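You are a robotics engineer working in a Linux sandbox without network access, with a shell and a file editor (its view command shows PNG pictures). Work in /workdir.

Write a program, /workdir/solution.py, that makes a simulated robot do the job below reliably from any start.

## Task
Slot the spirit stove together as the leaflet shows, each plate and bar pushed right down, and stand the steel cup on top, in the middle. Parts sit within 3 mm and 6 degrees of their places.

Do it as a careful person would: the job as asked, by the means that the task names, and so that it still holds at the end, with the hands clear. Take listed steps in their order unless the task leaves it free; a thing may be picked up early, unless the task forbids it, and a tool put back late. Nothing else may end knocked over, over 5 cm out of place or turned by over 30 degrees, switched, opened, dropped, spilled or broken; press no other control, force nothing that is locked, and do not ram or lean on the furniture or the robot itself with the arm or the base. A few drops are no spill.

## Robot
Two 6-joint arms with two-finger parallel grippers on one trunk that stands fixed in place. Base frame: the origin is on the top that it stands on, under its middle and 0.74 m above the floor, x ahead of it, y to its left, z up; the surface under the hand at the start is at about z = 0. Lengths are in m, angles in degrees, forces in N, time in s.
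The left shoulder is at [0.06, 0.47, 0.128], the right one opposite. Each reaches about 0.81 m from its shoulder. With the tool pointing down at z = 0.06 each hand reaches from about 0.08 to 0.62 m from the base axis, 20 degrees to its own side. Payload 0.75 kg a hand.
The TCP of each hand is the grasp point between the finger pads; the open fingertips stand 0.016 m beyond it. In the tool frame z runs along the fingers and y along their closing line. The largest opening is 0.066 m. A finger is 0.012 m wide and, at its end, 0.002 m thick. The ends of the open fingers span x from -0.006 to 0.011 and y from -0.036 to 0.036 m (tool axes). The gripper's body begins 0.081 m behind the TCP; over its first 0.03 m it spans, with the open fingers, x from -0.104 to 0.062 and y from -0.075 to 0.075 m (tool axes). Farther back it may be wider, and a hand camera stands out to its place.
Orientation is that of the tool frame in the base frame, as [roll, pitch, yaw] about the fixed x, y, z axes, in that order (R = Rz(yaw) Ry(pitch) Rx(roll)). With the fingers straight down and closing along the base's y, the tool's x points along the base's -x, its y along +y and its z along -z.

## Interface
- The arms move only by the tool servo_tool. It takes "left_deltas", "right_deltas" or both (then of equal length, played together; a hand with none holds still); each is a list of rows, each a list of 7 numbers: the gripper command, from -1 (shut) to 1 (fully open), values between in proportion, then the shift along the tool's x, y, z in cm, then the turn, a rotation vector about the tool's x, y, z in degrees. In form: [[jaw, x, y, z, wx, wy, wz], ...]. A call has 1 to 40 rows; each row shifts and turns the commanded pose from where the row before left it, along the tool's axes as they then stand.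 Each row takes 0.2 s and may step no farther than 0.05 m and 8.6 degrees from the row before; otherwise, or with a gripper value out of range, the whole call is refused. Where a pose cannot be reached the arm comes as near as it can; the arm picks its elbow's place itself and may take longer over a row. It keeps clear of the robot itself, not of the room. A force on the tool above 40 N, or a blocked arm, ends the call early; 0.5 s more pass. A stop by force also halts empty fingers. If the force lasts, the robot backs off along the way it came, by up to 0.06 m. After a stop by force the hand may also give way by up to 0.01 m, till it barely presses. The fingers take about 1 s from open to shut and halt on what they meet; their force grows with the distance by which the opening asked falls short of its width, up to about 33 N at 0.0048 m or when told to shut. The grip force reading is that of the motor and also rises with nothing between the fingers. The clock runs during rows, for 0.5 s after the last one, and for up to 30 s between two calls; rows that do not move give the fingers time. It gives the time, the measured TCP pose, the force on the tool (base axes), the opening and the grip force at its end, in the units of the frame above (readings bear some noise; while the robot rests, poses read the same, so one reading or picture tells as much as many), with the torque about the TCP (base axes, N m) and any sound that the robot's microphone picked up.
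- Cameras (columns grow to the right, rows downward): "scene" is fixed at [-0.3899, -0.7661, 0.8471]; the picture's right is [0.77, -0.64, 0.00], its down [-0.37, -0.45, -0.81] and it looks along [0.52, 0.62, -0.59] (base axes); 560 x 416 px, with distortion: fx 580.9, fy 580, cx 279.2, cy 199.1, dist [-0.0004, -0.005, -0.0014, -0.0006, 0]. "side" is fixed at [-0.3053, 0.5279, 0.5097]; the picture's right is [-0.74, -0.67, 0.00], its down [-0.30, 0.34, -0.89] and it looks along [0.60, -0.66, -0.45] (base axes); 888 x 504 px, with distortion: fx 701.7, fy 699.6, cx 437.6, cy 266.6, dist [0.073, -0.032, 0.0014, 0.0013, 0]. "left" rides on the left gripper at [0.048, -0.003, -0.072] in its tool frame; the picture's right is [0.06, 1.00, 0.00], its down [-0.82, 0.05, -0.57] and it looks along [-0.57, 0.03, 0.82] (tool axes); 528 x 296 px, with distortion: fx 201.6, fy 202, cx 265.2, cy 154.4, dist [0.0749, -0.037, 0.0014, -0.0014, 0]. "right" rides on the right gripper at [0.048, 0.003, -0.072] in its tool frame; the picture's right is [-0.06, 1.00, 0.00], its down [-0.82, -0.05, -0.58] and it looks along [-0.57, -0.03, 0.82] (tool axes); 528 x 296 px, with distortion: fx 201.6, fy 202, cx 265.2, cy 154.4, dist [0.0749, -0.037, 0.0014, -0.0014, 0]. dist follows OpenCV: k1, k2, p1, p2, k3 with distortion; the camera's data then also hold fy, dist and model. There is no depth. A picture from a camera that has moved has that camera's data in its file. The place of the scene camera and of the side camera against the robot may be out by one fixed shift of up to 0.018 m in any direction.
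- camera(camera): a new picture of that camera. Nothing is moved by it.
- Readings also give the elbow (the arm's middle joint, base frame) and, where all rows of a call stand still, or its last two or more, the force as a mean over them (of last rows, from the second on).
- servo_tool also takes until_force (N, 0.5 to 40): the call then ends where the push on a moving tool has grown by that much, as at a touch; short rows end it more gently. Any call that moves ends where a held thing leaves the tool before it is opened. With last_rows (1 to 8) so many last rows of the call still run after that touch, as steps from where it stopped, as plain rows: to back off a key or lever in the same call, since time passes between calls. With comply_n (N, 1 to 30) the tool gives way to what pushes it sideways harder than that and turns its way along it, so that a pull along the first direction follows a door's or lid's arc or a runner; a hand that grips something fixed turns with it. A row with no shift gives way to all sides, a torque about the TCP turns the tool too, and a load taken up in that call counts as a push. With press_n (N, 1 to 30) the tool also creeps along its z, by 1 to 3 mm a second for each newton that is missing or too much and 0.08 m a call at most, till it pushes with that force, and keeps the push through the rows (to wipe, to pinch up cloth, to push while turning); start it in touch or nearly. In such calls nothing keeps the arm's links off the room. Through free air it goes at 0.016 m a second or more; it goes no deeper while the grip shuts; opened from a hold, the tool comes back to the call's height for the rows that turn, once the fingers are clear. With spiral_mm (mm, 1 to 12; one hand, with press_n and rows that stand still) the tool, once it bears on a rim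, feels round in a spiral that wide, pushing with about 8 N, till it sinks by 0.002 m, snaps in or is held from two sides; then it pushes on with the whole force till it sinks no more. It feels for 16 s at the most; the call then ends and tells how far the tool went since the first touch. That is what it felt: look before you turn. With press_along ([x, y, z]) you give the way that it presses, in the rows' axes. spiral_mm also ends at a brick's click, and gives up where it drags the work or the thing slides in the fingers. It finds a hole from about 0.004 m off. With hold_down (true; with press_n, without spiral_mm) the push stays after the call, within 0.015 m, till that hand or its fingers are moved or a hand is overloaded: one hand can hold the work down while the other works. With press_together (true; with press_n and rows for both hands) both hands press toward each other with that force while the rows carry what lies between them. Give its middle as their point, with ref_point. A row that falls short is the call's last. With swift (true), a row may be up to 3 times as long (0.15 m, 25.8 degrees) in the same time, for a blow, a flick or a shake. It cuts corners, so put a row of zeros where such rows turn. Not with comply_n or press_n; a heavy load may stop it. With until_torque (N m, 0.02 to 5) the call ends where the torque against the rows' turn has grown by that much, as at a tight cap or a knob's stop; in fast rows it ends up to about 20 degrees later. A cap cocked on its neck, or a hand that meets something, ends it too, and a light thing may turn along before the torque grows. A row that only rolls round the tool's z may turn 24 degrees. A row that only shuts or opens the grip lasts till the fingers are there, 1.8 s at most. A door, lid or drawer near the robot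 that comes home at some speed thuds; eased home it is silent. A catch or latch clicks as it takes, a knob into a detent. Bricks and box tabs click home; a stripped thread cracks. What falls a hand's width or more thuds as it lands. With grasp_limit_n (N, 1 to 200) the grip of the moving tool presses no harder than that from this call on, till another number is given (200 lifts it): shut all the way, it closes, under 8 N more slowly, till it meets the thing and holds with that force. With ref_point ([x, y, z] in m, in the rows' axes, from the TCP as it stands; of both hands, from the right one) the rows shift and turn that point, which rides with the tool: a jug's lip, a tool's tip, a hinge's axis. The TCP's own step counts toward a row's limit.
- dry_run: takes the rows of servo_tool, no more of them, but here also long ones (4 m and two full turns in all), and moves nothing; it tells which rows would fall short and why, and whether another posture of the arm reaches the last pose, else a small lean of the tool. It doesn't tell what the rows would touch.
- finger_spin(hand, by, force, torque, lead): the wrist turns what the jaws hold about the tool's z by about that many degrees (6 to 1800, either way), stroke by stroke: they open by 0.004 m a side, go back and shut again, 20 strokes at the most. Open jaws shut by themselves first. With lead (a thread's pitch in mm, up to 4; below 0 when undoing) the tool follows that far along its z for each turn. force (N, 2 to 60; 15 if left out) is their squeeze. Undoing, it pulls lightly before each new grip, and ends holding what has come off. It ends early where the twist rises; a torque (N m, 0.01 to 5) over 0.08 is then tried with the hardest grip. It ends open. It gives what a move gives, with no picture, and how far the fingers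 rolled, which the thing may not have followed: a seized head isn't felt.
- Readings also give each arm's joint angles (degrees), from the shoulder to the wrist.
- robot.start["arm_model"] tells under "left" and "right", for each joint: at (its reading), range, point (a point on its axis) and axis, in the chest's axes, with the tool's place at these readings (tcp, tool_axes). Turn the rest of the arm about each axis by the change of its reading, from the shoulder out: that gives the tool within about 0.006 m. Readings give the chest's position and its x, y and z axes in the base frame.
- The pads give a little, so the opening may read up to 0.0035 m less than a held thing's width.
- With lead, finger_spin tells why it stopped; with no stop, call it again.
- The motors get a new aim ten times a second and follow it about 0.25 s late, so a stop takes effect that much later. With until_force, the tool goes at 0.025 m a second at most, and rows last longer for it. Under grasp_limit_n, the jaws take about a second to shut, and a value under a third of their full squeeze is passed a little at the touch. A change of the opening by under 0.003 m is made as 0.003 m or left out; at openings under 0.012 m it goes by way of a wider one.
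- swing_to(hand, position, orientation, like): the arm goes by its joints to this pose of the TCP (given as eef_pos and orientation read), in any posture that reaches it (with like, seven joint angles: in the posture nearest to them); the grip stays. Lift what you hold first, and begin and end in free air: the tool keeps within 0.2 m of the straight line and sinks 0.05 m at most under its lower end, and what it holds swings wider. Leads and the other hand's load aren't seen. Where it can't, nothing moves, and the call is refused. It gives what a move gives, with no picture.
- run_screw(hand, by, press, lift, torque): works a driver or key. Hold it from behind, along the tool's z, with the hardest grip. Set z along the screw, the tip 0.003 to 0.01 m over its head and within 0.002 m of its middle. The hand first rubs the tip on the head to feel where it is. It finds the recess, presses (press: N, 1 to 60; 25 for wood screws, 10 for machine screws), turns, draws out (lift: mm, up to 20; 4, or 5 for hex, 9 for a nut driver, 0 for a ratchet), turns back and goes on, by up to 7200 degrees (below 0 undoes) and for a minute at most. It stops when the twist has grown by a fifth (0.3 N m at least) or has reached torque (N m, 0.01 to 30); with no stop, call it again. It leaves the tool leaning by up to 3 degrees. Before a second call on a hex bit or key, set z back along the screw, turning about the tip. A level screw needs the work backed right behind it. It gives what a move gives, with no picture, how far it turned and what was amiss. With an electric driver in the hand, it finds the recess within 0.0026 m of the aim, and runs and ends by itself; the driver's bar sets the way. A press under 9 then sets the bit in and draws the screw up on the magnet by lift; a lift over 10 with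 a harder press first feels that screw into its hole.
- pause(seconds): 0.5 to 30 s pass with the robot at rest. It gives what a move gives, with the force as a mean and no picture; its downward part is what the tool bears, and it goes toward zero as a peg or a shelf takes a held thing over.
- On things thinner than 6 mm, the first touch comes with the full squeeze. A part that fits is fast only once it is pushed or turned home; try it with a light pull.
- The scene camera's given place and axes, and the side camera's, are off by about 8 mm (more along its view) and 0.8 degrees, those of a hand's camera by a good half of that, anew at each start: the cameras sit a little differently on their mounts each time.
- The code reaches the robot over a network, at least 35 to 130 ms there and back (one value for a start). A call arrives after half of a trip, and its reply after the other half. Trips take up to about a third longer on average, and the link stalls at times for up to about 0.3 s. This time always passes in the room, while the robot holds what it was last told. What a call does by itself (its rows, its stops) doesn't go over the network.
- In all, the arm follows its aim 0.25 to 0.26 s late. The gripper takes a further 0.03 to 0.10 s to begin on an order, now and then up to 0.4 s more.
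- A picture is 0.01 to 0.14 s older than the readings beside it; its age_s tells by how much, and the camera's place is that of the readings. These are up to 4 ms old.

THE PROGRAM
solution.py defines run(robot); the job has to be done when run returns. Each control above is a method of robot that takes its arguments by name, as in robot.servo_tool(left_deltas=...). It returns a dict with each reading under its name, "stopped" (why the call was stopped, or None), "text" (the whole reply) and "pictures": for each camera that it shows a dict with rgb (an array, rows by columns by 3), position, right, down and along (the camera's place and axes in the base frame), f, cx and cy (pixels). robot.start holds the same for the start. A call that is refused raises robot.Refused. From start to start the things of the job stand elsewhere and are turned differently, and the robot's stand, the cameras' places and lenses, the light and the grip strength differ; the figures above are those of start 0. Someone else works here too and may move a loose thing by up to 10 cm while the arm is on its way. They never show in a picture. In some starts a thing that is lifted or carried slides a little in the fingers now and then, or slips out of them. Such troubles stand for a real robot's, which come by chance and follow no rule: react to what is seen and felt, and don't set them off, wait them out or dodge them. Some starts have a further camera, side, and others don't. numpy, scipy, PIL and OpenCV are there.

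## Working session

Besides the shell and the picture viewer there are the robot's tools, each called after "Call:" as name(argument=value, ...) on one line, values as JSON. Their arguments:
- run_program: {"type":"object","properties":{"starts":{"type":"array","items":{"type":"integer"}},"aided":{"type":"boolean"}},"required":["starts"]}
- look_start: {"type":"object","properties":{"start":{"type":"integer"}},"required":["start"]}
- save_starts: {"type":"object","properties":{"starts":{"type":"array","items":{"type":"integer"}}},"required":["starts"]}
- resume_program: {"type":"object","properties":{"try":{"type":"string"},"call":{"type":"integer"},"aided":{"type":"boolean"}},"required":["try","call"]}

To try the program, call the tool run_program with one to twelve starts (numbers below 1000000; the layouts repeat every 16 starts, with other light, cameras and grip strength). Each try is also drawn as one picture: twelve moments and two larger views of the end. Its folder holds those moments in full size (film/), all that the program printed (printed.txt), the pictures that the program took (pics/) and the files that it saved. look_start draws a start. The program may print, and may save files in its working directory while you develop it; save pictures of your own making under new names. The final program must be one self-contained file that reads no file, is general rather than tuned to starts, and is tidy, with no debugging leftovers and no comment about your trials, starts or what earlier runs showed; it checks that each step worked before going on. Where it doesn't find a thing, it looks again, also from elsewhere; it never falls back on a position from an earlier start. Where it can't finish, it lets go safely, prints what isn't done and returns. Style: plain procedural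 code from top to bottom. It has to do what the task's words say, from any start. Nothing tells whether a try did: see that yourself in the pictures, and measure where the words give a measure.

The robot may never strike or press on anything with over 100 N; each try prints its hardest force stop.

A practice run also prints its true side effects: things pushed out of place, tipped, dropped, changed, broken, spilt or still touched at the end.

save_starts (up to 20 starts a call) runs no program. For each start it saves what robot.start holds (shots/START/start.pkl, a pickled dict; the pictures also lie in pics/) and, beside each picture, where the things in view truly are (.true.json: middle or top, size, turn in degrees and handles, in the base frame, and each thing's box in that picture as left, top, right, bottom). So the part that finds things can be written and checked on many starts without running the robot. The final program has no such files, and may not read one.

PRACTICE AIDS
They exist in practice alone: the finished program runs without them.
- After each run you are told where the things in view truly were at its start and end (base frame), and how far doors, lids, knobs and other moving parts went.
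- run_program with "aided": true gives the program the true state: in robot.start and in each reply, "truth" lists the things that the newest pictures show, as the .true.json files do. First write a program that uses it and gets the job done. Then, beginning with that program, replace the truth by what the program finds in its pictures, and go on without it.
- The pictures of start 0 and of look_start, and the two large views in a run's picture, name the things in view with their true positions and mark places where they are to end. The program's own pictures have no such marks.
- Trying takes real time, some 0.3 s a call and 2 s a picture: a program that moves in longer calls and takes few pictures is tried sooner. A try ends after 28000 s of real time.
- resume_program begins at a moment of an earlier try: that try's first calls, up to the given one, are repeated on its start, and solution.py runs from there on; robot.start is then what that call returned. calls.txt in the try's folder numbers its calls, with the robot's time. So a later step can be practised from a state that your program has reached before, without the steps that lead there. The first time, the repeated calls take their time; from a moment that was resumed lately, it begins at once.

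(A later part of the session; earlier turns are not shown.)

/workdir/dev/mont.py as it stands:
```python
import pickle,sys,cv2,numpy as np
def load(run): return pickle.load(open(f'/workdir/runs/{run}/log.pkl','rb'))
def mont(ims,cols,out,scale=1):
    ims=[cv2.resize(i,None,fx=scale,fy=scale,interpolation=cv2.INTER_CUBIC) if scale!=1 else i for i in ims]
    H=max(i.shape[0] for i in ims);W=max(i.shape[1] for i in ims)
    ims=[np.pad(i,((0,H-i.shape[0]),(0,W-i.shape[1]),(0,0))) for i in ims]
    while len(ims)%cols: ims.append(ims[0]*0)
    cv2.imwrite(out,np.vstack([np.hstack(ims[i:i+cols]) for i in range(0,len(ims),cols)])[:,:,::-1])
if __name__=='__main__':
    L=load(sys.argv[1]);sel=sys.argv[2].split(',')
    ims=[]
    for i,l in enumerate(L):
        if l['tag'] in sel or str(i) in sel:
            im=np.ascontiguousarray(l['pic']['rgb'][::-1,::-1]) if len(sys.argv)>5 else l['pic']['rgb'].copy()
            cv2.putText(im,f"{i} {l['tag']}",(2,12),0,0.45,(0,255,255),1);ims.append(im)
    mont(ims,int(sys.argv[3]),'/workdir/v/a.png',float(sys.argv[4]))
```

```bash
cd /workdir && cat src/f_*.py
```

```text
# ---------------------------------------------------------------- looking round

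IN_HAND = spread(np.array([1.2, 1, 0.3]), np.array([0.7, 0.5, 0.7]))
SLIPPED = spread(np.array([1.5, 3, 1]), np.array([3, 1, 3]))
SEATED = spread(0.8, 0.7)
STANDING = spread(0.2, np.array([1.5, 1.5, 0.3]))


def free_hands():
    return [hand for hand in HANDS if not load_of(hand)]


def overview(sideways):
    """Photographs the table from above with the hands that are free."""
    shots = []
    for hand in free_hands():
        park(OTHER[hand])
        ARMS[hand]['opening'] = 66
        for x, tilt in ((160, -6), (215, -3), (275, 0), (340, 6)):
            y = sideways if hand == 'left' else 80 - sideways
            travel(hand, readings_for(hand, pose(x, y, 300, pitch=(180 - tilt) * DEG)))
            shots.append(look(hand))
    return shots


def find(names, shots):
    """Looks for these things in the pictures, and takes more from other places while any is not found."""
    for sideways in (330, 130, 230, None):
        names = [name for name in names if not detect(shots, name)]
        if not names:
            return
        if sideways:
            shots += overview(sideways)
    raise Setback('cannot find the ' + ', '.join(names))


def check_place(shot, name):
    """Measures a thing that stands on the table. It is a setback if it is not there any more."""
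    if not measure(shot, name, PUSHED):
        detect([shot], name)
        STATE['missing'].append(name)
        raise Setback(f'the {name} is not where it was')


def settle(shots, cov, mounts):
    """Goes over the pictures afresh, from the first uncertainty, so that early guesses leave no trace."""
    fits = []
    for shot in shots:
        age_belief(shot['joints'])
        fits.append([best_fit(shot, name, spread(0.5, 3)) for name in LOOSE])
    for _ in range(2):
        errors = np.concatenate([ARMS[hand]['error'] for hand in HANDS])
        STATE['cov'] = cov.copy()
        for hand in HANDS:
            THINGS[hand + ' camera']['pose'] = mounts[hand]
        for name in LOOSE:
            assign(name, None, pose(*where(name)[:2, 3], yaw=yaw_of(where(name))), ON_TABLE)
        for shot, some in zip(shots, fits):
            age_belief(shot['joints'])
            for fit in some:
                if fit['share'] > ENOUGH:
                    absorb(fit, min(fit['share'] / 0.65, 1) ** 4 / (1 + (fit['surprise'] / 25) ** 2))
        shift_belief(-STATE['cov'][:, :24] @ np.linalg.pinv(cov[:24, :24]) @ errors)


def first_look(shots):
    """Takes the first pictures, and finds the fingers in them."""
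    shots[:] = overview(230)
    for hand in HANDS:
        own = [shot for shot in shots if shot['hand'] == hand]
        ARMS[hand]['lens'] = own[0]
        if not find_fingers(own):
            raise Setback(f'the {hand} camera does not show the fingers')
    return True


def survey(shots, cov, mounts):
    """Finds the things, and learns the arms' errors from pictures of them from several sides."""
    find(LOOSE, shots)
    for hand, views in (('right', (('pan', 55), ('pan', 35), ('second rack', 60), ('cup', 70))),
                        ('left', (('pan', 55), ('pan', 35), ('first rack', 60)))):
        park(OTHER[hand])
        for name, steepness in views:
            shots.append(look(go_and_watch([hand], name, steepness)))
            if not measure(shots[-1], name, PUSHED * 2):
                detect(shots[-1:], name)
    for _ in range(2):
        settle(shots, cov, mounts)
    STATE['handle'] = sum(map(handle_votes, shots))
    return True


# ---------------------------------------------------------------- taking and passing

def close_in(hand, goal, way_in, distances):
    """Brings the open gripper to a pose along a direction, stopping at these distances to correct."""
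    pushes = []
    for distance, slant in zip(distances, (0.6, 1.2, 5, 5)):
        bring(hand, pose(*-way_in * distance) @ goal, PINCH, slant)
        pushes.append(ARMS[hand]['push'])
        if pushes[-1] > max(pushes[0], 5) + 14:
            raise Setback(f'the {hand} fingers met something')
    short = moved(goal - where(hand + ' gripper'), PINCH) @ way_in
    if short > 2:
        nudge(hand, way_in * short)
    if norm(moved(goal - where(hand + ' gripper'), PINCH)) > 4.5:
        raise Setback(f'the {hand} fingers did not get to their place')


def grasp(hand, name):
    """Shuts the jaws on a thing, which they bring into their middle plane. If they catch the rack's rails, it grips higher."""
    set_jaws(hand, 0)
    if 9 < ARMS[hand]['width'] < 16 and THINGS[name]['on'] in LOOSE:
        set_jaws(hand, opening_for(name))
        steer(hand, raised(where(hand + ' gripper'), 4))
        set_jaws(hand, 0)
    if not holds(hand, name):
        width = ARMS[hand]['width']
        set_jaws(hand, opening_for(name))
        raise Setback(f'the jaws shut to {width:.0f} mm on the {name}')
    held = inv(where(hand + ' gripper')) @ where(name)
    if name != 'cup':
        held = pose(y=-moved(held, moved(inv(held), PINCH) * (1, 0, 1))[1]) @ held
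    assign(name, hand + ' gripper', held, IN_HAND * (4 if is_round(name) else 1))


def take(name, way):
    """Lifts a thing from the table, its rack or the pan."""
    hand, grip, base = way['taker'], way['grip'], THINGS[name]['on']
    turn = pose(yaw=yaw_of(inv(where(name)) @ way['start']))
    THINGS[name]['pose'] = THINGS[name]['pose'] @ (turn if is_round(name) else np.round(turn))
    planned, handle = where(name), handle_direction()
    above = THINGS[name]['shape']['size'][2] - moved(grip, PINCH)[2]
    ARMS[hand]['opening'] = 66
    travel(hand, readings_for(hand, raised(planned @ grip, 50) @ pose(z=-25)))
    for height in (above + 22, None):
        shot = look(hand)
        check_place(shot, base or name)
        if name == 'cup' and not base:
            STATE['handle'] += handle_votes(shot)
        if norm((where(name) - planned)[:3, 3]) > 20 or np.cos(handle_direction() - handle) < 0.9:
            raise Setback(f'the {name} has been moved')
        if height:
            ARMS[hand]['opening'] = opening_for(name)
            steer(hand, raised(where(name) @ grip, height))
    close_in(hand, where(name) @ grip, np.array([0, 0, -1]), (above + 12, above + 4, above / 2, 0))
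    grasp(hand, name)
    if base:
        loosen(base, PUSHED)
    lift(hand, rise_for(name, base))


def pass_over(name, way):
    """The other hand takes the plate in mid-air."""
    giver, taker, grip = way['taker'], way['setter'], way['next_grip']
    travel(giver, meeting_place(giver, name, grip))
    loosen(name, SLIPPED)
    for steepness in (25, 45):
        if not measure(look(go_and_watch([taker], name, steepness)), name, SLIPPED):
            raise Setback(f'the {name} is not seen in the {giver} hand')
    ARMS[taker]['opening'] = opening_for(name)
    goal = where(name) @ grip
    travel(taker, readings_for(taker, goal @ pose(z=-70)))
    close_in(taker, goal, goal[:3, 2], (45, 28, 12, 0))
    grasp(taker, name)
    set_jaws(giver, opening_for(name))
    start = where(giver + ' gripper')
    for back in (10, 25, 55):
        steer(giver, start @ pose(z=-back))


# ---------------------------------------------------------------- setting down

def gripper_for(name, T):
    return T @ inv(THINGS[name]['pose'])


def offset(name, goal):
    """How far the thing's corners are from a pose: the most sideways, and the least in height."""
    x, y, z = THINGS[name]['shape']['size'] * ((0.7, 0.7, 1) if is_round(name) else 1)
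    miss = moved(where(name) - goal, grid((-x, x), (-y, y), (0, z)))
    return norm(miss[:, :2], axis=1).max(), miss[:, 2].min()


def watch(hand, name, base, slack):
    """Measures a thing and what it goes onto in one picture. False if the thing is not seen."""
    shot = look(hand)
    if base:
        check_place(shot, base)
    return measure(shot, name, slack)


def watch_closely(hand, name, base, slack):
    """Watches with the other hand and with the hand's own camera, which has only round things well in view."""
    seen = watch(OTHER[hand], name, base, slack)
    shot = look(hand)
    if base:
        measure(shot, base, PUSHED)
    return (is_round(name) and measure(shot, name, slack)) or seen


def lower_until_pressed(hand, name, seat, force):
    """Lowers the held thing toward its seat until it bears with this force, and eases off again."""
    arm, free, ahead = ARMS[hand], [4], 0
    while ahead < 30 and arm['push'] < np.median(free[-3:]) + force:
        miss = (where(name) - seat)[:3, 3]
        if miss[2] < (0.4 if is_round(name) else -4):
            break
        step = 8 if ENTRY[name] > 70 and ahead < 2 and 12 < miss[2] % 38 < 32 else 3
        if is_round(name):
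            step = min(miss[2] + 1, 3)
        bearing = arm['push'] > np.median(free[-3:]) + 4
        nudge(hand, np.r_[(miss + arm['lag'])[:2] * (0 if bearing else -0.55), -step], 4)
        gone = miss[2] - (where(name) - seat)[2, 3]
        ahead = ahead + step - gone if gone < 0.4 * step else 0
        if gone > 0.6 * step:
            free.append(np.clip(arm['push'], 2, 12))
    nudge(hand, (0, 0, max(arm['push'] - np.median(free[-3:]), 0) / 2.2))


def push_home(hand, name, base, place):
    """Pushes the held thing right down. Where it catches, it tries once more and then feels round for the slot."""
    for tolerance in (1.8, 2.2, 4.5):
        if tolerance > 4 and base and name != 'cup':
            down = -where(hand + ' gripper')[2, :3]
            play_rows(hand, [np.zeros(6)] * 3, press_n=8, spiral_mm=2.5, press_along=down.tolist())
        lower_until_pressed(hand, name, where(base) @ place, 5 if is_round(name) else 13)
        watch(OTHER[hand], name, base, SLIPPED)
        aside, lowest = offset(name, where(base) @ place)
        if aside > 8:
            break
        if lowest < tolerance:
            return
    raise Setback(f'the {name} does not go down')


def set_down(hand, name, base, place):
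    """Puts the held thing into a place on the base (None: the table), pushes it home and lets go."""
    entry = ENTRY[name] if base == 'pan' else 9 if base else 0
    cost, seat = best_pose(hand, name, alike(name, where(base) @ place), inv(THINGS[name]['pose']),
                           entry + 35, surroundings(RESTS_ON.get(name, ())))
    if cost == np.inf:
        raise Setback(f'the {hand} hand cannot set the {name} down')
    place = THINGS[name]['seat'] = inv(where(base)) @ seat
    travel(hand, readings_for(hand, gripper_for(name, raised(seat, entry + 48))))
    steer(hand, gripper_for(name, raised(seat, entry + 28)))
    loosen(name, SLIPPED / 2)
    go_and_watch([OTHER[hand]], name, below=14 + entry / 2)
    for height in (16, 10, 5):
        if not watch_closely(hand, name, base, SLIPPED):
            raise Setback(f'the {name} is not seen over its place')
        if norm((where(base) @ place - seat)[:3, 3]) > 20:
            raise Setback(f'the {base} has been moved')
        slant = (0.7 if height > 10 else 1.5) * (2 if is_round(name) else 1)
        bring(hand, gripper_for(name, raised(where(base) @ place, entry + height)), THINGS[name]['pose'][:3, 3], slant)
    push_home(hand, name, base, place)
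    ARMS[hand]['opening'] = opening_for(name)
    assign(name, base, place, STANDING if name == 'cup' or not base else SEATED)
    set_jaws(hand, opening_for(name))
    lift(hand, 60)
    if name == 'cup' and not base:
        STATE['handle'] = sum(handle_votes(look(camera)) for camera in HANDS)
    if not watch_closely(hand, name, base, SHIFTED):
        STATE['missing'].append(name)
        raise Setback(f'the {name} is not seen in its place')


def in_place(name, tolerance):
    off = twist_of(inv(THINGS[name]['seat']) @ THINGS[name]['pose'])
    return norm(off[3:]) < tolerance and norm(off[:2 if is_round(name) else 3]) < 2 * tolerance * DEG


# ---------------------------------------------------------------- setbacks

def lift_clear(hand):
    """Lifts a hand straight up until it and its load are free of the things."""
    balls, boxes = present_balls(hand), surroundings()
    for height in (0, 25, 50, 75, 100, 50):
        above = balls + (0, 0, height, 0)
        if gap_to_boxes(above, boxes) > 14 and (load_of(hand) or gap_between(above, present_balls(OTHER[hand])) > 8):
            break
    if height:
        lift(hand, height)


def note_fall(name):
    """A thing that left the jaws may have dropped into its seat or its rack; else it is on the table."""
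    thing, T = THINGS[name], where(name)
    spots = [('pan', thing['seat']), thing.get('home', ('pan', thing['seat']))]
    base, place = min(spots, key=lambda spot: norm((where(spot[0]) @ spot[1] - T)[:2, 3]))
    if norm((where(base) @ place - T)[:2, 3]) > 30:
        base, place = None, pose(*T[:2, 3], yaw=yaw_of(T))
    assign(name, base, place, SEATED)
    STATE['missing'].append(name)


def look_again(name):
    """Looks for a thing round its last place, from more than one side, and then over the whole table."""
    base = THINGS[name]['on']
    if base:
        for steepness in (35, 55):
            if watch(go_and_watch(free_hands(), name, steepness), name, base, SHIFTED):
                return
    if name not in LOOSE:
        raise Setback(f'the {name} is lost')
    shots = []
    for steepness in (70, 55, 70):
        shots.append(look(go_and_watch(free_hands(), name, steepness, 320)))
        if not base and measure(shots[-1], name, PUSHED) or detect(shots, name):
            return
    find([name], [])


def recover():
    """After a setback: frees the hands, lifts them clear and finds what has gone astray."""
    note(STATE['robot'].pause(seconds=0.5))
    for hand in HANDS:
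        if load_of(hand) and not holds(hand, load_of(hand)[0]):
            note_fall(load_of(hand)[0])
    for hand in free_hands():
        if ARMS[hand]['opening'] == 0:
            set_jaws(hand, min(ARMS[hand]['width'] + 23, 66))
    for hand in sorted(HANDS, key=lambda hand: hand not in free_hands()):
        lift_clear(hand)
    while STATE['missing']:
        name = STATE['missing'][-1]
        look_again(name)
        STATE['missing'] = [other for other in STATE['missing'] if other != name]


def keep_trying(tries, step, *details):
    """Repeats a step until it reports that it is done. Each round starts from what is known then."""
    for _ in range(tries):
        try:
            if STATE['upset']:
                recover()
                STATE['upset'] = False
            if step(*details):
                return True
        except Setback as setback:
            print('Setback:', setback)
            STATE['upset'] = True
    return False


def leave_off():
    """Puts down what is still held, a plate in its rack if possible, and takes the hands away."""
    for hand in HANDS:
        if load_of(hand):
            name = load_of(hand)[0]
            set_down(hand, name, *(THINGS[name].pop('home', None) or (None, free_spot(hand, name))))
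    for hand in HANDS:
        park(hand)
    return True


# ---------------------------------------------------------------- the job

def advance(name, place):
    """Does the next step toward having a part in its place on the pan. True once it is seen to be there."""
    thing, holder = THINGS[name], holder_of(name)
    thing.setdefault('seat', place)
    if thing['on'] == 'pan':
        for steepness in (30, 50):
            if not in_place(name, 1.8):
                watch(go_and_watch(HANDS, name, steepness), name, 'pan', SHIFTED)
        if in_place(name, 2.3):
            return True
    way = plan(name, where('pan') @ place)
    if way['cost'] == np.inf:
        raise Setback(f'no arm reaches the {name} and its place')
    if not holder:
        take(name, way)
    elif way['setter'] == holder:
        set_down(holder, name, 'pan', place)
    elif is_round(name):
        set_down(holder, name, None, free_spot(holder, name))
    else:
        pass_over(name, way)
    return False


def share_seats(names, places):
    """Shares the like places on the pan among the parts, as suits the arms."""
    def cost(order):
        return sum(min(plan(name, where('pan') @ place)['cost'], 99) for name, place in zip(names, order))
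    return zip(names, min(places, places[::-1], key=cost) if len(places) > 1 else places)


def run(robot):
    steps = [(['burner'], [pose(z=6)]),
             (['flame ring'], [pose(z=36)]),
             (['first side plate', 'second side plate'], [pose(0, y, 6) for y in (-60, 60)]),
             (['vent plate', 'door plate'], [pose(x, 0, 6, 90 * DEG) for x in (-50, 50)]),
             (['long bar'], [pose(z=68, yaw=90 * DEG)]),
             (['short bar'], [pose(z=68)]),
             (['cup'], [pose(z=94)])]
    undone = [name for names, _ in steps for name in names]
    set_up(robot)
    shots = []
    going = keep_trying(3, first_look, shots)
    mounts = {hand: THINGS[hand + ' camera']['pose'] for hand in HANDS}
    going = going and keep_trying(2, survey, shots, STATE['cov'].copy(), mounts)
    for names, places in steps:
        for name, place in share_seats(names, places) if going else ():
            going = going and keep_trying(14, advance, name, place)
            if going:
                undone.remove(name)
    STATE['missing'] = []
    if not keep_trying(4, leave_off):
        print('The hands could not be freed and taken away.')
    print('Not done: ' + ', '.join(undone) if undone else 'The stove is put together and the cup stands on it.')
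```

```bash
cd /workdir && cat src/c_*.py; cat dev/hook.py; cat dev/t18.py; cat dev/ed.py; cat dev/build.sh; cat dev/score.py
```

```text
# ---------------------------------------------------------------- measuring in pictures

ON_TABLE = spread(np.array([0.08, 0.08, 40]), np.array([80, 80, 0.15]))
PUSHED = spread(np.array([0, 0, 2]), np.array([3.5, 3.5, 0]))
SHIFTED = spread(2, 2.5)
ENOUGH = 0.42


def project(shot, points):
    """Pixels of points given in the camera's frame."""
    z = np.maximum(points[..., 2], 1)
    x, y = points[..., 0] / z, points[..., 1] / z
    r = np.minimum(x * x + y * y, 2.6)
    k = shot['dist']
    scale = 1 + k[0] * r + k[1] * r * r
    return np.stack([shot['f'] * (x * scale + 2 * k[2] * x * y + k[3] * (r + 2 * x * x)) + shot['cx'],
                     shot['fy'] * (y * scale + k[2] * (r + 2 * y * y) + 2 * k[3] * x * y) + shot['cy']], -1)


def pick(image, pixels, border=cv2.BORDER_CONSTANT, blend=cv2.INTER_LINEAR):
    return cv2.remap(image, pixels.astype(np.float32), None, blend, borderMode=border)


def edge_samples(shot, shape, T, solids, gap):
    """Points every few pixels along the edges in view. T and the solids' poses are in the camera's frame."""
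    eye = inv(T)[:3, 3]
    edges = [shape['edges']]
    for _, radius, foot, top in shape['tubes'][:2]:
        for s in (-1, 1):
            a = np.arctan2(eye[1], eye[0]) + s * np.arccos(radius / max(np.hypot(eye[0], eye[1]), radius))
            edges.append([[(radius * np.cos(a), radius * np.sin(a), z) for z in (foot, top)]])
    edges = moved(T, np.concatenate(edges))
    run = edges[:, 1] - edges[:, 0]
    count = np.clip(np.round(norm(run, axis=1) * shot['f'] / norm(edges.mean(1), axis=1) / gap), 1, 80).astype(int)
    k = np.repeat(np.arange(len(edges)), count)
    step = run[k] / count[k, None]
    points = edges[k, 0] + step * (np.arange(len(k)) - np.repeat(np.cumsum(count) - count, count) + 0.5)[:, None]
    pixels = project(shot, points)
    along = project(shot, points + step / 2) - project(shot, points - step / 2)
    length = norm(along, axis=1)
    seen = (points[:, 2] > 15) & (length > 0.3) & (pick(shot['free'], pixels[None])[0] > 0.99)
    for solid, at in solids:
        back = inv(at)
        seen[seen] = ~hidden(solid, moved(back, points[seen]), back[:3, 3])
    points, length = points[seen], length[seen]
    normal = along[seen, ::-1] * (1, -1) / length[:, None]
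    inward = np.full(len(points), np.nan)
    if shape['grey']:
        aside = np.c_[normal * points[:, 2:] / shot['f'], np.zeros(len(points))]
        before, after = (hidden(shape['grey'], moved(inv(T), 3 * (points + s * aside)), eye) for s in (-1, 1))
        inward = after.astype(float) - before
    return points, pixels[seen], normal, length, inward


def picture_edges(shot, pixels, normal, inward, reach):
    """Places and strengths of the picture's edges along each sample's normal, every half pixel.
    On the pan's outline they count only where wood gives way to grey, which shadows do not."""
    d = np.arange(-reach - 1.5, reach + 1.6, 0.5)
    line = pixels[:, None] + d[None, :, None] * normal[:, None]
    aside = normal[:, None, ::-1] * (1, -1)
    colour = sum(pick(shot['image'], line + s * aside, cv2.BORDER_REPLICATE, cv2.INTER_CUBIC) for s in (-1, 0, 1)) / 3
    colour = np.maximum(colour, 0)
    slope = norm(colour[:, 2:] - colour[:, :-2], axis=2)
    a, b, c = slope[:, 1:-3], slope[:, 2:-2], slope[:, 3:-1]
    peak = (b > a) & (b >= c)
    place = d[3:-3] + 0.25 * (a - c) / np.minimum(a - 2 * b + c, -1e-6) * peak
    strength = peak * b * b / (b * b + 0.64 * (colour[:, 3:-3].mean(2) + 4))
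    grey = np.log((colour[..., 2] + 10) / (colour[..., 0] + 10)) / 0.4
    jump = grey[:, 6:] - grey[:, :-6]
    outline, inner = np.abs(inward) == 1, inward == 0
    strength[outline] *= 0.1 + 1.4 * np.clip(jump[outline] * inward[outline, None], 0, 1)
    strength[inner] *= 0.15 + 0.85 * np.exp(-(jump[inner] / 0.7) ** 2)
    return place, strength


def nearest_edges(place, strength, reach, blur):
    """For every offset of each sample: the place and weight of the picture edge that it would take."""
    d = np.arange(-reach, reach + 0.1, 0.5)
    taken, weight = place.copy(), np.zeros_like(strength)
    most = min(int(6 * blur), len(d) - 1)
    for k in range(-most, most + 1):
        source, target = slice(max(k, 0), len(d) + min(k, 0)), slice(max(-k, 0), len(d) + min(-k, 0))
        offer = strength[:, source] * np.exp(-0.5 * ((place[:, source] - d[target]) / blur) ** 2)
        taken[:, target] = np.where(offer > weight[:, target], place[:, source], taken[:, target])
        weight[:, target] = np.maximum(offer, weight[:, target])
    weight[:, [0, -1]] = 0
    return taken, weight


def common_error(T, middle, radius):
    """Covariance of the pose error left when all edges of a patch of that radius in pixels are off alike."""
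    cov = spread(0.15 / radius / DEG, norm(middle) / 2000)
    cov[3:, 3:] += np.outer(middle, middle) * (0.2 / radius) ** 2
    carry = adjoint(inv(T) @ pose(*middle))
    return carry @ cov @ carry.T


def fit_edges(shot, members, T0, cov, solids=()):
    """Fits a rigid group of shapes to the picture from many starts round the pose T0.
    Gives the twist from T0, its information, the share of edge found and the length in view."""
    rng = np.random.default_rng(0)
    size, axes = np.linalg.eigh(cov)
    root = axes * np.sqrt(np.maximum(size, 1e-12))
    x = np.zeros(6)
    for stage in range(3):
        T = T0 @ displaced(root @ x)
        placed = [(shape, T @ local) for shape, local in members]
        samples = [edge_samples(shot, shape, at, placed + list(solids), 4 if stage < 2 else 3) for shape, at in placed]
        points, pixels, normal, length, inward = (np.concatenate(column) for column in zip(*samples))
        if length.sum() < 40:
            return dict(twist=np.zeros(6), info=np.zeros((6, 6)), bias=np.zeros((6, 6)), share=0, length=0)
        push = np.stack([((project(shot, points + e) - pixels) * normal).sum(1) * 20 for e in np.eye(3) / 20], 1)
        by_twist = np.c_[np.cross(points, push), push] @ adjoint(T)
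        slope = by_twist @ root
        doubt = np.percentile(norm(slope, axis=1), 85)
        if stage == 0:
            starts = np.r_[[x], rng.normal(size=(300, 6)) * 1.2]
            reach, blurs = int(np.clip(3 * doubt + 3, 6, 40)), [b for b in (6, 3.5) if b < doubt] + [2, 1.2, 0.8]
        elif stage == 1:
            near = inv(np.eye(6) + slope.T @ slope / len(slope) * 6 / min(doubt, 3) ** 2)
            starts, reach, blurs = np.r_[[x], rng.multivariate_normal(x, near, 120)], 8, [1.2, 0.8]
        else:
            starts, reach, blurs = x[None], 3, [0.8, 0.7]
        place, strength = picture_edges(shot, pixels, normal, inward, reach)
        each = np.arange(len(slope))
        squares = (slope[:, :, None] * slope[:, None]).reshape(-1, 36)
        for blur in blurs:
            taken, weight = nearest_edges(place, strength * length[:, None] / 12, reach, blur)
            for _ in range(3):
                k = np.clip((((starts - x) @ slope.T + reach) * 2 + 0.5).astype(int), 0, 4 * reach)
                w = weight[each, k] / (0.6 * blur) ** 2
                pull = (w * (taken[each, k] + slope @ x)) @ slope
                starts = np.linalg.solve((w @ squares).reshape(-1, 6, 6) + np.eye(6), pull[..., None])[..., 0]
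            order = np.argsort(0.5 * (starts ** 2).sum(1) - w.sum(1) * blur ** 2)
            starts, w = starts[order[:max(len(starts) // 2, 1)]], w[order[0]]
        x = starts[0]
    return dict(twist=root @ x, info=(by_twist * w[:, None]).T @ by_twist, length=length.sum(),
                bias=common_error(T, points.mean(0), norm(pixels.std(0))), share=w.sum() * 0.42 ** 2 * 12 / length.sum())


def free_view(shot):
    """1 where the picture is not taken up by the hand's own fingers."""
    rows, columns = shot['rgb'].shape[:2]
    free = np.zeros((rows, columns), np.uint8)
    free[3:-3, 3:-3] = 1
    if shot['widths']:
        tips = project(shot, moved(inv(THINGS[shot['hand'] + ' camera']['pose']), finger_edges(shot['widths'][shot['hand']])))
        for (back, corner), _, (heel, pad) in tips.reshape(2, 3, 2, 2):
            knee = corner + 2.2 * (back - corner)
            out = np.array([np.sign(back[0] - corner[0]) * columns, 0])
            foot = heel + 5 * (pad - heel)
            cv2.fillPoly(free, [np.array([heel, corner, knee, knee + out, foot + out, foot]).round().astype(np.int32)], 0)
        free = cv2.erode(free, np.ones((7, 7)))
    return free.astype(np.float32)


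def find_fingers(shots):
    """The fingertips stand still in a hand's pictures, and tell how its camera truly sits on the gripper."""
    shot = dict(shots[0], image=np.mean([shot['image'] for shot in shots], axis=0), free=free_view(dict(shots[0], widths=None)))
    camera = THINGS[shot['hand'] + ' camera']
    change = located(None)[1]
    change[:, camera['slot']] = -adjoint(camera['pose'])
    cov = change @ STATE['cov'] @ change.T + spread(0.1, 0.5)
    fingers = [(make_shape((0, 0, 0), finger_edges(shot['widths'][shot['hand']])), np.eye(4))]
    fits = [(fit_edges(shot, fingers, inv(camera['pose']) @ pose(*shift), cov), shift)
            for shift in grid((-5, 0, 5), (-6, 0, 6), (-7, 0, 7))]
    fit, shift = max(fits, key=lambda entry: entry[0]['share'] - norm(entry[1]) / 500)
    if fit['share'] < 0.7:
        return False
    learn(change, 2 * (fit['info'] @ (fit['twist'] + np.r_[0, 0, 0, shift]) + inv(cov) @ fit['twist']), 2 * fit['info'])
    for shot in shots:
        shot['free'] = free_view(shot)
    return True


def make_shot(hand, picture):
    shot = dict(picture, hand=hand, joints=STATE['joints'], widths={h: ARMS[h]['width'] for h in HANDS},
                image=cv2.GaussianBlur(picture['rgb'].astype(np.float32), (0, 0), 0.5))
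    shot['free'] = free_view(shot)
    return shot


def expected(shot, name):
    """Where a thing should be in the camera's frame, and how that changes with the filter's numbers."""
    camera, camera_change = located(shot['hand'] + ' camera', shot['joints'])
    T, change = located(name, shot['joints'])
    return inv(camera) @ T, adjoint(inv(T)) @ (change - camera_change)


def solids_in(shot):
    """Shape and pose in the camera's frame of the known things and of the other gripper, by name."""
    other, joints = OTHER[shot['hand']], shot['joints']
    back = inv(where(shot['hand'] + ' camera', joints))
    shapes = {name: thing['shape'] for name, thing in THINGS.items() if thing['shape'] and known(name)}
    shapes[other + ' gripper'] = hand_shape(shot['widths'][other])
    return {name: (shape, back @ where(name, joints)) for name, shape in shapes.items()}


def fit_thing(shot, name, slack, trust=0):
    """Fits a thing, with all that rides on it, allowing it that much slack from where it should be."""
    T, change = expected(shot, name)
    cov = change @ STATE['cov'] @ change.T
    search = inv(cov + slack) + trust
    solids = solids_in(shot)
    members = [(shape, inv(T) @ at) for shape, at in map(solids.pop, [name] + carried_by(name))]
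    fit = fit_edges(shot, members, T, inv(search), solids.values())
    damping = inv(np.eye(6) + fit['info'] @ fit['bias'])
    twist, info, slope = fit['twist'], damping @ fit['info'], damping @ search @ fit['twist']
    unmoved = inv(inv(cov) + info) @ (info @ twist + slope)
    surprise = (unmoved - twist) @ info @ (unmoved - twist) + unmoved @ inv(cov) @ unmoved
    return dict(fit, shot=shot, name=name, seen=T @ displaced(twist), info=info, slope=slope, surprise=surprise)


def absorb(fit, weight=1):
    T, change = expected(fit['shot'], fit['name'])
    learn(change, weight * (fit['info'] @ twist_of(inv(T) @ fit['seen']) + fit['slope']), weight * fit['info'])


def best_fit(shot, name, slack):
    """Fits a thing ever farther from where it should be; a farther fit has to be clearly the better one."""
    best = fit_thing(shot, name, slack / 16)
    for scale in (1, 10):
        fit = fit_thing(shot, name, slack * scale)
        if fit['share'] > best['share'] + 0.04 and fit['length'] > 0.6 * best['length']:
            best = fit
    return best


def measure(shot, name, slack):
    """Measures a thing near where it should be. False if the picture does not show it there."""
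    fit = best_fit(shot, name, slack)
    if fit['share'] < ENOUGH:
        return False
    if fit['surprise'] > 18:
        twist = fit['twist'] * (np.diag(slack) > 0)
        loosen(name, slack / 4 + np.outer(twist, twist))
    absorb(fit)
    return True


# ---------------------------------------------------------------- finding things by colour

CELL, RIM = 3, 42
TABLE_X, TABLE_Y = np.arange(0, 660, CELL), np.arange(-540, 690, CELL)


def table_view(shot, image, z):
    """An image laid out on the level plane at height z."""
    camera = where(shot['hand'] + ' camera', shot['joints'])
    points = moved(inv(camera), np.stack(np.meshgrid(TABLE_X, TABLE_Y, [z], indexing='ij'), -1)[:, :, 0])
    return pick(image, np.where(points[..., 2:] > 15, project(shot, points), -9))


def colour_maps(shot):
    """How much each pixel has of the things' colours, judged against the wood of the table."""
    light = np.log(cv2.GaussianBlur(shot['image'], (0, 0), 0.5) + 6)
    wood = table_view(shot, shot['free'], 0) > 0.99
    wood &= (TABLE_X[:, None] > 60) & (TABLE_X[:, None] < 500)
    light = light - np.median(table_view(shot, light, 0)[wood], axis=0)
    blue, green = light[..., 2] - light[..., 0], light[..., 1] - light[..., 0]
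    maps = dict(grey=blue / 0.45, dark=np.minimum(blue / 0.35, -light.mean(2) / 0.35), red=(-green - 0.15) / 0.3,
                green=np.minimum((green - 0.08) / 0.12, (green - 0.5 * blue - 0.08) / 0.15),
                gold=np.minimum((-blue - 0.25) / 0.3, (green + 0.35) / 0.15))
    return {colour: (np.clip(value, 0, 1) * shot['free']).astype(np.float32) for colour, value in maps.items()}


def likely_places(shot, name, allowed):
    """The best few (score, pose) for a thing in the allowed cells of the table. Each of its colours has to be there."""
    maps = colour_maps(shot)
    marks = list(THINGS[name]['shape']['marks'])
    for part in carried_by(name):
        marks += [(colour, weight, moved(THINGS[part]['pose'], points)) for colour, weight, points in THINGS[part]['shape']['marks']]
    layers = {key: np.pad(table_view(shot, maps[key[0]], key[1]), RIM)
              for key in {(colour, round(p[2])) for colour, _, points in marks for p in points}}
    full = {colour: sum(max(weight, 0) for c, weight, _ in marks if c == colour) for colour, _, _ in marks}
    rows, columns = allowed.shape
    best, best_yaw = np.zeros(allowed.shape), np.zeros(allowed.shape)
    for yaw in [0] if THINGS[name]['shape']['turns'] > 2 else np.arange(0, 360, 6) * DEG:
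        sums = {colour: np.zeros(allowed.shape, np.float32) for colour in full}
        for colour, weight, points in marks:
            for x, y, z in moved(pose(yaw=yaw), points):
                i, j = RIM + round(x / CELL), RIM + round(y / CELL)
                sums[colour] += layers[colour, round(z)][i:i + rows, j:j + columns] * np.float32(weight / len(points) / full[colour])
        score = allowed * np.exp(sum(np.log(np.maximum(sums[c], 0.05)) * full[c] for c in full) / sum(full.values()))
        best_yaw[score > best] = yaw
        best = np.maximum(best, score)
    places = []
    for _ in range(3):
        i, j = np.unravel_index(best.argmax(), best.shape)
        places.append((best[i, j], pose(TABLE_X[i], TABLE_Y[j], 0, best_yaw[i, j])))
        best[max(i - 8, 0):i + 9, max(j - 8, 0):j + 9] = 0
    return places


def open_cells(name):
    """The cells of the table where a thing can be: clear of the others, and not far from where it last was."""
    def distance(point):
        return np.hypot(TABLE_X[:, None] - point[0], TABLE_Y - point[1])

    allowed = distance(where(name)[:2, 3]) < 160 if known(name) else distance((0, 0)) > 100
    for arm in ARMS.values():
        allowed &= distance(arm['shoulder']) > 90
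    for other in carried_by(None):
        if other != name and known(other):
            allowed &= distance(where(other)[:2, 3]) > 0.85 * sum(THINGS[n]['shape']['size'][0] for n in (name, other))
    return allowed


def detect(shots, name):
    """Looks for a thing on the table in these pictures, and notes its place if it is there."""
    thing, before, allowed = THINGS[name], dict(THINGS[name]), open_cells(name)
    places = [(score, T, shot) for shot in shots for score, T in likely_places(shot, name, allowed) if score > 0.18]
    cov, found = STATE['cov'].copy(), []
    for score, T, shot in sorted(places, key=lambda place: -place[0])[:6]:
        assign(name, None, T, ON_TABLE)
        ray = (inv(T) @ where(shot['hand'] + ' camera', shot['joints']))[:3, 3]
        trust = np.diag([0, 0, (4 * DEG) ** -2, 0, 0, 0])
        trust[3:, 3:] = (np.eye(3) - np.outer(ray, ray) / (ray @ ray)) / 5 ** 2
        fit = fit_thing(shot, name, 0, trust)
        if fit['share'] > ENOUGH:
            found.append((score * fit['share'] * fit['length'] ** 0.25, T, fit))
    if not found:
        thing.update(before)
        STATE['cov'] = cov
        return False
    _, T, fit = max(found, key=lambda entry: entry[0])
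    assign(name, None, T, ON_TABLE)
    age_belief(fit['shot']['joints'])
    absorb(fit)
    if name == 'cup':
        STATE['handle'] = sum(map(handle_votes, shots))
    return True


def handle_votes(shot):
    """For every third degree round the cup, how much that direction looks like the top of the handle."""
    grey = colour_maps(shot)['grey']
    camera = inv(where(shot['hand'] + ' camera', shot['joints']))
    middle, votes = where('cup')[:2, 3], []
    for direction in np.arange(0, 360, 3) * DEG:
        at = camera @ pose(*middle, yaw=direction)
        left, bar, right = (pick(grey, project(shot, moved(at, grid(range(37, 53, 3), y, 62)))[None]) for y in (-7, 0, 7))
        votes.append(np.mean(np.maximum(bar - np.maximum(left, right), 0)))
    return np.array(votes)


def handle_direction():
    return STATE['handle'].argmax() * 3 * DEG




# ================================================================ development hook
import pickle as _pk, time as _tm, traceback as _tb, sys as _sys
np.set_printoptions(precision=1, suppress=True, linewidth=200)
_REC=[];_OUT=[];_CUR={}
def _say(*a):
    s='%3d %6.1f '%(len(_REC),_CUR.get('t',0))+' '.join(str(x) for x in a);_OUT.append(s)
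    if _CUR.get('echo'): print(s)
_SEEN=[]
def _truth(ts):
    ts=ts['things'] if isinstance(ts,dict) else ts
    for t in ts:
        key=(t['name'],tuple(t['centre']),t['yaw'] if t['name'] not in('spirit burner','flame ring') else 0,t['tilt'])
        if key in _SEEN: continue
        _SEEN.append(key)
        if t['name']=='stove pan': _CUR['pan']=pose(t['centre'][0]*1000,t['centre'][1]*1000,0,(t['yaw']+90)*DEG)
        c=np.array(t['centre'])*1000
        if len(_REC)>12: _say('      TRUE',t['name'],c,'P',moved(inv(_CUR.get('pan',np.eye(4))),c)[:2],'yaw',t['yaw'],'tilt',t['tilt'],np.array(t['foot_top_z'])*1000)
class _Robot:
    def __init__(s,r): s.r=r;s.start=r.start;s.Refused=getattr(r,'Refused',Exception)
    def __getattr__(s,n):
        def f(**k):
            o=getattr(s.r,n)(**k);_REC.append((n,k,o));_CUR['t']=o.get('time',_CUR.get('t',0))
            if 'truth' in o: _truth(o['truth'])
            if o.get('stopped'): _say('STOPPED',o['stopped'])
            return o
        return f
def _wrap(name,show):
    f=globals()[name]
    def g(*a,**k):
        if show is None: _say('>',name,*[x for x in a if isinstance(x,(str,float,int))]);return f(*a,**k)
        o=f(*a,**k);s=show(o,*a,**k)
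        if s:_say(s)
        return o
    globals()[name]=g
def _tw(t): return np.r_[t[:3]/DEG,t[3:]]
def _sf(o,shot,name,*a):
    if _sys._getframe(2).f_code.co_name in('best_fit','<listcomp>'): return
    if _CUR.get('draw'): _CUR['draw'](shot,name,o)
    if not o['length']: return
    if _CUR.get('quiet'): return
    return '    fit %s/%s share %.2f len %d tw %s chi %.0f'%(shot['hand'],name,o['share'],o['length'],_tw(o['twist']),o['surprise'])
_wrap('fit_thing',_sf)
_wrap('best_fit',_sf)
_wrap('detect',lambda o,s,n:'detect %s %s %s'%(n,o,np.r_[where(n)[:2,3],twist_of(where(n))[2]/DEG] if o else ''))
_wrap('plan',lambda o,n,s:'plan %s cost %.1f %s'%(n,o['cost'],' '.join([o.get('taker',''),o.get('setter','')]+['%s/%.0f'%(moved(o[k],PINCH),np.degrees(np.arcsin(o[k][0,2]))) for k in(('grip','next_grip') if o.get('taker')!=o.get('setter') else('grip',)) if k in o])))
def _ss(o,h,goal,*a,**k):
    T=where(h+' gripper');e=twist_of(T@inv(goal))[:3]/DEG
    return '    steer %s z %.1f err %s rot %s Fz %.1f w %.1f'%(h,goal[2,3],T[:3,3]-goal[:3,3],e,ARMS[h]['push'],ARMS[h]['width'])
_wrap('steer',_ss)
def _sn(o,h,shift,*a):
    T=where(h+' gripper');T0=_CUR['T0']
    return '    nudge %s %s got %s rot %s z %.1f Fz %.1f w %.1f'%(h,np.array(shift,float),T[:3,3]-T0[:3,3],twist_of(T@inv(T0))[:3]/DEG,T[2,3],ARMS[h]['push'],ARMS[h]['width'])
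_nudge=nudge
def nudge(h,*a,**k): _CUR['T0']=where(h+' gripper');return _nudge(h,*a,**k)
_wrap('nudge',_sn)
_wrap('travel',lambda o,h,g:'  travel %s q %s at %s err %s'%(h,g/DEG,where(h+' gripper')[:3,3],arm_frames(h,STATE['joints'][h])[-1,:3,3]-arm_frames(h,g)[-1,:3,3]))
_wrap('set_jaws',lambda o,h,w:'  jaws %s %s -> %.1f'%(h,w,ARMS[h]['width']))
_wrap('offset',lambda o,n,g:'  offset %s %s'%(n,np.array(o)))
_wrap('set_down',lambda o,h,n,*a:'SET %s %s'%(n,_tw(twist_of(inv(THINGS[n]['seat'])@THINGS[n]['pose']))))
for _n in('take','pass_over','set_down','survey','go_and_watch','push_home','recover','look_again','note_fall','lift_clear'):
    if _n in globals(): _wrap(_n,None)
_wrap('settle',lambda o,*a:'settled %s %s'%([ARMS[h]['error']/DEG for h in HANDS],[np.r_[where(n)[:2,3],twist_of(where(n))[2]/DEG] for n in LOOSE]))
_Setback=Setback.__init__
def _si(s,m): _say('SETBACK',m);_Setback(s,m[:110])
Setback.__init__=_si
_run=run
def run(robot):
    t0=_tm.process_time()
    try: _run(_Robot(robot))
    except Exception: _say(_tb.format_exc());print(_tb.format_exc()[-400:])
    finally:
        _say('cal',[(h,ARMS[h]['error']/DEG) for h in HANDS],'cpu',_tm.process_time()-t0)
        if not _CUR.get('echo'):
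            open('log.txt','w').write('\n'.join(_OUT)+'\n');_pk.dump((robot.start,_REC),open('rec.pkl','wb'))
# why is there no route? usage: t18.py run call
import sys;sys.path.insert(0,'/workdir/dev')
from rp import *
G,start,rec=load(sys.argv[1]);DEG=G['DEG'];tr=G['travel'];last={}
def travel(h,g):
    last.update(h=h,g=g);return tr(h,g)
G['travel']=travel
play(G,start,rec,int(sys.argv[2]))
h,g=last['h'],last['g'];o=G['OTHER'][h]
print(h,'from',G['STATE']['joints'][h]/DEG,'to',g/DEG,'other',G['STATE']['joints'][o]/DEG)
boxes=G['surroundings']();other=G['present_balls'](o);op=max(G['ARMS'][h]['opening'],G['ARMS'][h]['width']);ld=G['load_of'](h)
for t in np.linspace(0,1,11):
    q=G['STATE']['joints'][h]*(1-t)+g*t;b=G['arm_balls'](h,q,op,ld)
    gs=[G['gap_to_boxes'](b,(boxes[0][i:i+1],boxes[1][i:i+1])) for i in range(len(boxes[0]))]
    print('%.1f'%t,G['arm_frames'](h,q)[-1,:3,3].round(),'box %d/%d gap %.0f'%(np.argmin(gs),len(gs),min(gs)),'other %.0f'%G['gap_between'](b,other))
pickle.dump({k:G[k] for k in('ARMS','THINGS')}|{'STATE':{k:v for k,v in G['STATE'].items() if k!='robot'},'h':h,'g':g},open('/tmp/%s.pkl'%sys.argv[1],'wb'))
A='/workdir/src/a_geometry.py';B='/workdir/src/b_belief.py';C='/workdir/src/c_vision.py';D='/workdir/src/d_motion.py';E='/workdir/src/e_plan.py';F='/workdir/src/f_job.py';H='/workdir/dev/hook.py'
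def sub(path,a,b):
    s=open(path).read()
    assert s.count(a)==1,(path,a,s.count(a))
    open(path,'w').write(s.replace(a,b))
def between(path,a,b,new):
    s=open(path).read();i=s.index(a);j=s.index(b,i+1) if b else len(s)
    open(path,'w').write(s[:i]+new+s[j:])
#!/bin/bash
cd /workdir; cat src/[a-f]_*.py > solution.py
[ "$1" = dev ] && cat dev/hook.py >> solution.py
python3 -m py_compile solution.py && rm -rf __pycache__; wc -l solution.py
# score.py RUNPREFIX... : end state of aided runs, in the pan's frame
import sys,glob,pickle,numpy as np,re
def score(things):
    by={}
    for t in things: by.setdefault(t['name'],[]).append(t)
    if 'stove pan' not in by: return 'no pan'
    p=by['stove pan'][0];a=np.radians(p['yaw']+90);R=np.array([[np.cos(a),np.sin(a)],[-np.sin(a),np.cos(a)]])
    out=[];ok=True
    for n,x,y,z in(('spirit burner',0,0,25),('flame ring',0,0,44),('side plate',0,60,44),('vent plate',50,0,44),('door plate',50,0,44),('long pot bar',0,0,81),('short pot bar',0,0,81),('steel cup',0,0,129)):
        if n not in by: out.append(n+' ?');ok=False
        for t in by.get(n,[]):
            c=np.array(t['centre'])*1000
            if n=='steel cup': c[:2]-=14*np.array([np.cos(np.radians(t['yaw'])),np.sin(np.radians(t['yaw']))])
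            d=np.r_[R@(c[:2]-np.array(p['centre'][:2])*1000),c[2]-z]
            d[:2]=np.abs(d[:2])-(x,y);e=np.linalg.norm(d)
            ok&=e<3 and t.get('tilt',0)<6
            out.append('%s %.1f%s'%(n.split()[0] if n[0] not in 'f' and n!='spirit burner' and n!='steel cup' else n.split()[1],e,'/t%d'%t['tilt'] if t.get('tilt',0)>1 else ''))
    return ('OK   ' if ok else 'FAIL ')+', '.join(out)
if __name__=='__main__':
  for pre in sys.argv[1:]:
    for d in sorted(glob.glob('/workdir/runs/%s*'%pre)):
        try: start,rec=pickle.load(open(d+'/rec.pkl','rb'))
        except Exception as e: print(d,e);continue
        last={}
        for n,k,o in rec:
            ts=o.get('truth') or []
            ts=ts['things'] if isinstance(ts,dict) else ts
            for name in {t['name'] for t in ts}:
                some=[t for t in ts if t['name']==name]
                if len(some)>=len(last.get(name,[])): last[name]=some
        L=open(d+'/log.txt').read()
        print(d.split('/')[-1],len(rec),'calls',score(sum(last.values(),[])),'setbacks',L.count('SETBACK'))
```

```bash
cd /workdir && export OMP_NUM_THREADS=1 OPENBLAS_NUM_THREADS=1; ls /tmp/*.pkl; cat dev/rp.py; for s in 4 7; do grep -n "SETBACK\|plan \|^.*> " runs/020_start$s/log.txt | head -60 | cut -c1-170; echo; done
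```

```text
/tmp/020_start4.pkl
/tmp/020_start7.pkl
# helper: replay a run with the CURRENT src up to call N (stops by End); gives G (globals)
import sys,os,pickle,glob,numpy as np,cv2,io,contextlib
sys.path.insert(0,'/workdir/dev')
from mont import mont
class End(BaseException): pass
def load(run,own=True):
    d=sorted(glob.glob('/workdir/runs/%s*'%run))[0]
    start,rec=pickle.load(open(d+'/rec.pkl','rb'))
    G={'__name__':'sol'}
    exec(compile(open(d+'/solution.py' if own else '/workdir/solution.py').read(),'solution.py','exec'),G)
    return G,start,rec
def play(G,start,rec,upto,echo=False):
    class R:
        def __init__(s): s.start=start;s.i=0;s.Refused=KeyError
        def __getattr__(s,n):
            def f(**k):
                if s.i>=len(rec) or s.i>=upto: raise End()
                m,kk,o=rec[s.i];s.i+=1
                if m!=n: sys.stderr.write('DIVERGED %d %s %s\n'%(s.i,m,n));raise End()
                return o
            return f
    G['_CUR'].update(echo=True)
    G['SHOTS']=[];ms=G['make_shot']
    def make_shot(*a):
        s=ms(*a);s['call']=len(G['_REC']);G['SHOTS'].append(s);return s
    G['make_shot']=make_shot
    with contextlib.redirect_stdout(sys.stdout if echo else io.StringIO()):
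        try: G['run'](R())
        except End: pass
    return G
14: 26   30.5 > survey
57: 26   30.5 > go_and_watch pan 55
60: 29   45.4 > go_and_watch pan 35
68: 32   51.0 > go_and_watch second rack 60
72: 35   57.4 > go_and_watch cup 70
76: 39   67.1 > go_and_watch pan 55
79: 42   72.6 > go_and_watch pan 35
82: 45   78.0 > go_and_watch first rack 60
195: 48   83.5 plan burner cost 0.0 left left [ 0.  0. 16.]/0
196: 48   83.5 > take burner
205: 59  124.2   jaws left 0 -> 54.5
212: 62  127.5 plan burner cost 0.0 left left [ 0.4 -0.  15.2]/-0
213: 62  127.5 > set_down left burner pan
218: 64  131.7 > go_and_watch burner
242: 80  150.9 > push_home left burner pan
268: 96  181.8   jaws left 66 -> 65.9
277:103  188.7 plan flame ring cost 0.0 left left [0. 0. 5.]/0
278:103  188.7 > take flame ring
287:114  202.6   jaws left 0 -> 49.6
294:117  206.3 plan flame ring cost 0.0 left left [ 1.  -0.   4.6]/-0
295:117  206.3 > set_down left flame ring pan
300:119  209.9 > go_and_watch flame ring
327:135  226.4 > push_home left flame ring pan
343:144  235.2   jaws left 66 -> 65.5
352:151  241.9 plan first side plate cost 0.3 left left [ 0.  0. 57.]/0
353:151  241.9 plan second side plate cost 5.7 right left [35.   0.  58.5]/-22 [-35.    0.   58.5]/22
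354:151  241.9 plan first side plate cost 0.3 left left [ 0.  0. 57.]/0
355:151  241.9 plan second side plate cost 1.0 right right [ 0.  0. 57.]/0
356:151  241.9 plan first side plate cost 0.3 left left [ 0.  0. 57.]/0
357:151  241.9 > take first side plate
366:162  257.1   jaws left 0 -> 2.7
374:165  260.6 plan first side plate cost 0.1 left left [ 0.3  0.  56.8]/0
375:165  260.6 > set_down left first side plate pan
380:167  263.5 > go_and_watch first side plate
403:183  280.2 > push_home left first side plate pan
424:195  291.3   jaws left 26 -> 25.6
433:202  298.3 plan second side plate cost 1.0 right right [ 0.  0. 57.]/0
434:202  298.3 > take second side plate
443:213  315.1   jaws right 0 -> 2.7
453:216  318.5 plan second side plate cost 0.8 right right [ 0.7 -0.  56. ]/-0
454:216  318.5 > set_down right second side plate pan
460:219  326.0 > go_and_watch second side plate
482:235  344.5 > push_home right second side plate pan
512:253  360.5   jaws right 26 -> 25.6
520:260  367.3 plan vent plate cost 0.2 left left [ 0.  0. 57.]/0
521:260  367.3 plan door plate cost 1.5 right right [-20.    0.   58.5]/22
522:260  367.3 plan vent plate cost 0.2 left left [ 0.  0. 57.]/0
523:260  367.3 plan door plate cost 1.4 right right [-20.    0.   58.5]/22
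524:260  367.3 plan vent plate cost 0.2 left left [ 0.  0. 57.]/0
525:260  367.3 > take vent plate
535:271  382.5   jaws left 0 -> 2.7
542:274  385.9 plan vent plate cost 0.0 left left [-0.3 -0.  55.7]/-0
543:274  385.9 > set_down left vent plate pan
549:277  395.7 > go_and_watch vent plate
571:293  414.3 > push_home left vent plate pan
616:316  436.3   jaws left 26 -> 25.6
624:323  443.1 plan door plate cost 1.5 right right [-20.    0.   58.5]/22
625:323  443.1 > take door plate
634:334  459.8   jaws right 0 -> 2.1
643:337  463.4 plan door plate cost 0.0 right right [-19.8   0.   58.2]/22

14: 26   28.9 > survey
57: 26   28.9 > go_and_watch pan 55
60: 29   43.3 > go_and_watch pan 35
63: 32   49.8 > go_and_watch second rack 60
66: 35   55.4 > go_and_watch cup 70
70: 39   64.2 > go_and_watch pan 55
73: 42   70.0 > go_and_watch pan 35
76: 45   75.4 > go_and_watch first rack 60
200: 48   81.1 plan burner cost 0.2 left left [ 0.  0. 16.]/0
201: 48   81.1 > take burner
211: 59  124.3 SETBACK the left fingers did not get to their place
212: 59  124.3 > recover
213: 60  125.4 > lift_clear left
217: 63  129.0 > lift_clear right
218: 63  129.0 plan burner cost 0.2 left left [ 0.  0. 16.]/0
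219: 63  129.0 > take burner
229: 74  140.5   jaws left 0 -> 54.6
236: 77  143.9 plan burner cost 0.0 left left [ 0.5 -0.  15.3]/1
237: 77  143.9 > set_down left burner pan
242: 79  147.2 > go_and_watch burner
266: 95  165.7 > push_home left burner pan
284:105  174.8   jaws left 66 -> 65.5
293:112  181.4 plan flame ring cost 1.5 left left [0.  0.  6.9]/28
294:112  181.4 > take flame ring
303:123  195.8   jaws left 0 -> 49.0
310:126  199.2 plan flame ring cost 0.1 left left [1.1 0.  6.1]/29
311:126  199.2 > set_down left flame ring pan
316:128  203.7 > go_and_watch flame ring
342:144  220.6 > push_home left flame ring pan
358:153  228.7   jaws left 66 -> 66.0
367:160  235.2 plan first side plate cost 0.3 left left [ 0.  0. 57.]/0
368:160  235.2 plan second side plate cost 0.2 right right [ 0.  0. 57.]/0
369:160  235.2 plan first side plate cost 0.6 left left [ 0.  0. 57.]/0
370:160  235.2 plan second side plate cost 0.1 right right [ 0.  0. 57.]/0
371:160  235.2 plan first side plate cost 0.3 left left [ 0.  0. 57.]/0
372:160  235.2 > take first side plate
381:171  251.1   jaws left 0 -> 2.5
391:174  254.4 plan first side plate cost 0.1 left left [-0.2 -0.  56.2]/-0
392:174  254.4 > set_down left first side plate pan
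398:177  263.7 > go_and_watch first side plate
421:193  281.6 > push_home left first side plate pan
446:208  294.9   jaws left 26 -> 25.6
454:215  301.7 plan second side plate cost 0.2 right right [ 0.  0. 57.]/0
455:215  301.7 > take second side plate
464:226  317.3   jaws right 0 -> 2.5
471:229  320.5 plan second side plate cost 0.1 right right [ 0.2  0.  56.7]/-1
472:229  320.5 > set_down right second side plate pan
474:230  324.8 SETBACK no free way for the right arm
475:230  324.8 > recover
476:231  326.0 > lift_clear left
477:231  326.0 > lift_clear right
478:231  326.0 plan second side plate cost 0.1 right right [ 0.2  0.  56.7]/-1
479:231  326.0 > set_down right second side plate pan
481:232  327.3 SETBACK no free way for the right arm
482:232  327.3 > recover
484:233  328.5 > lift_clear left
485:233  328.5 > lift_clear right
486:233  328.5 plan second side plate cost 0.1 right right [ 0.2  0.  56.7]/-1
487:233  328.5 > set_down right second side plate pan
488:234  329.8 SETBACK no free way for the right arm
```

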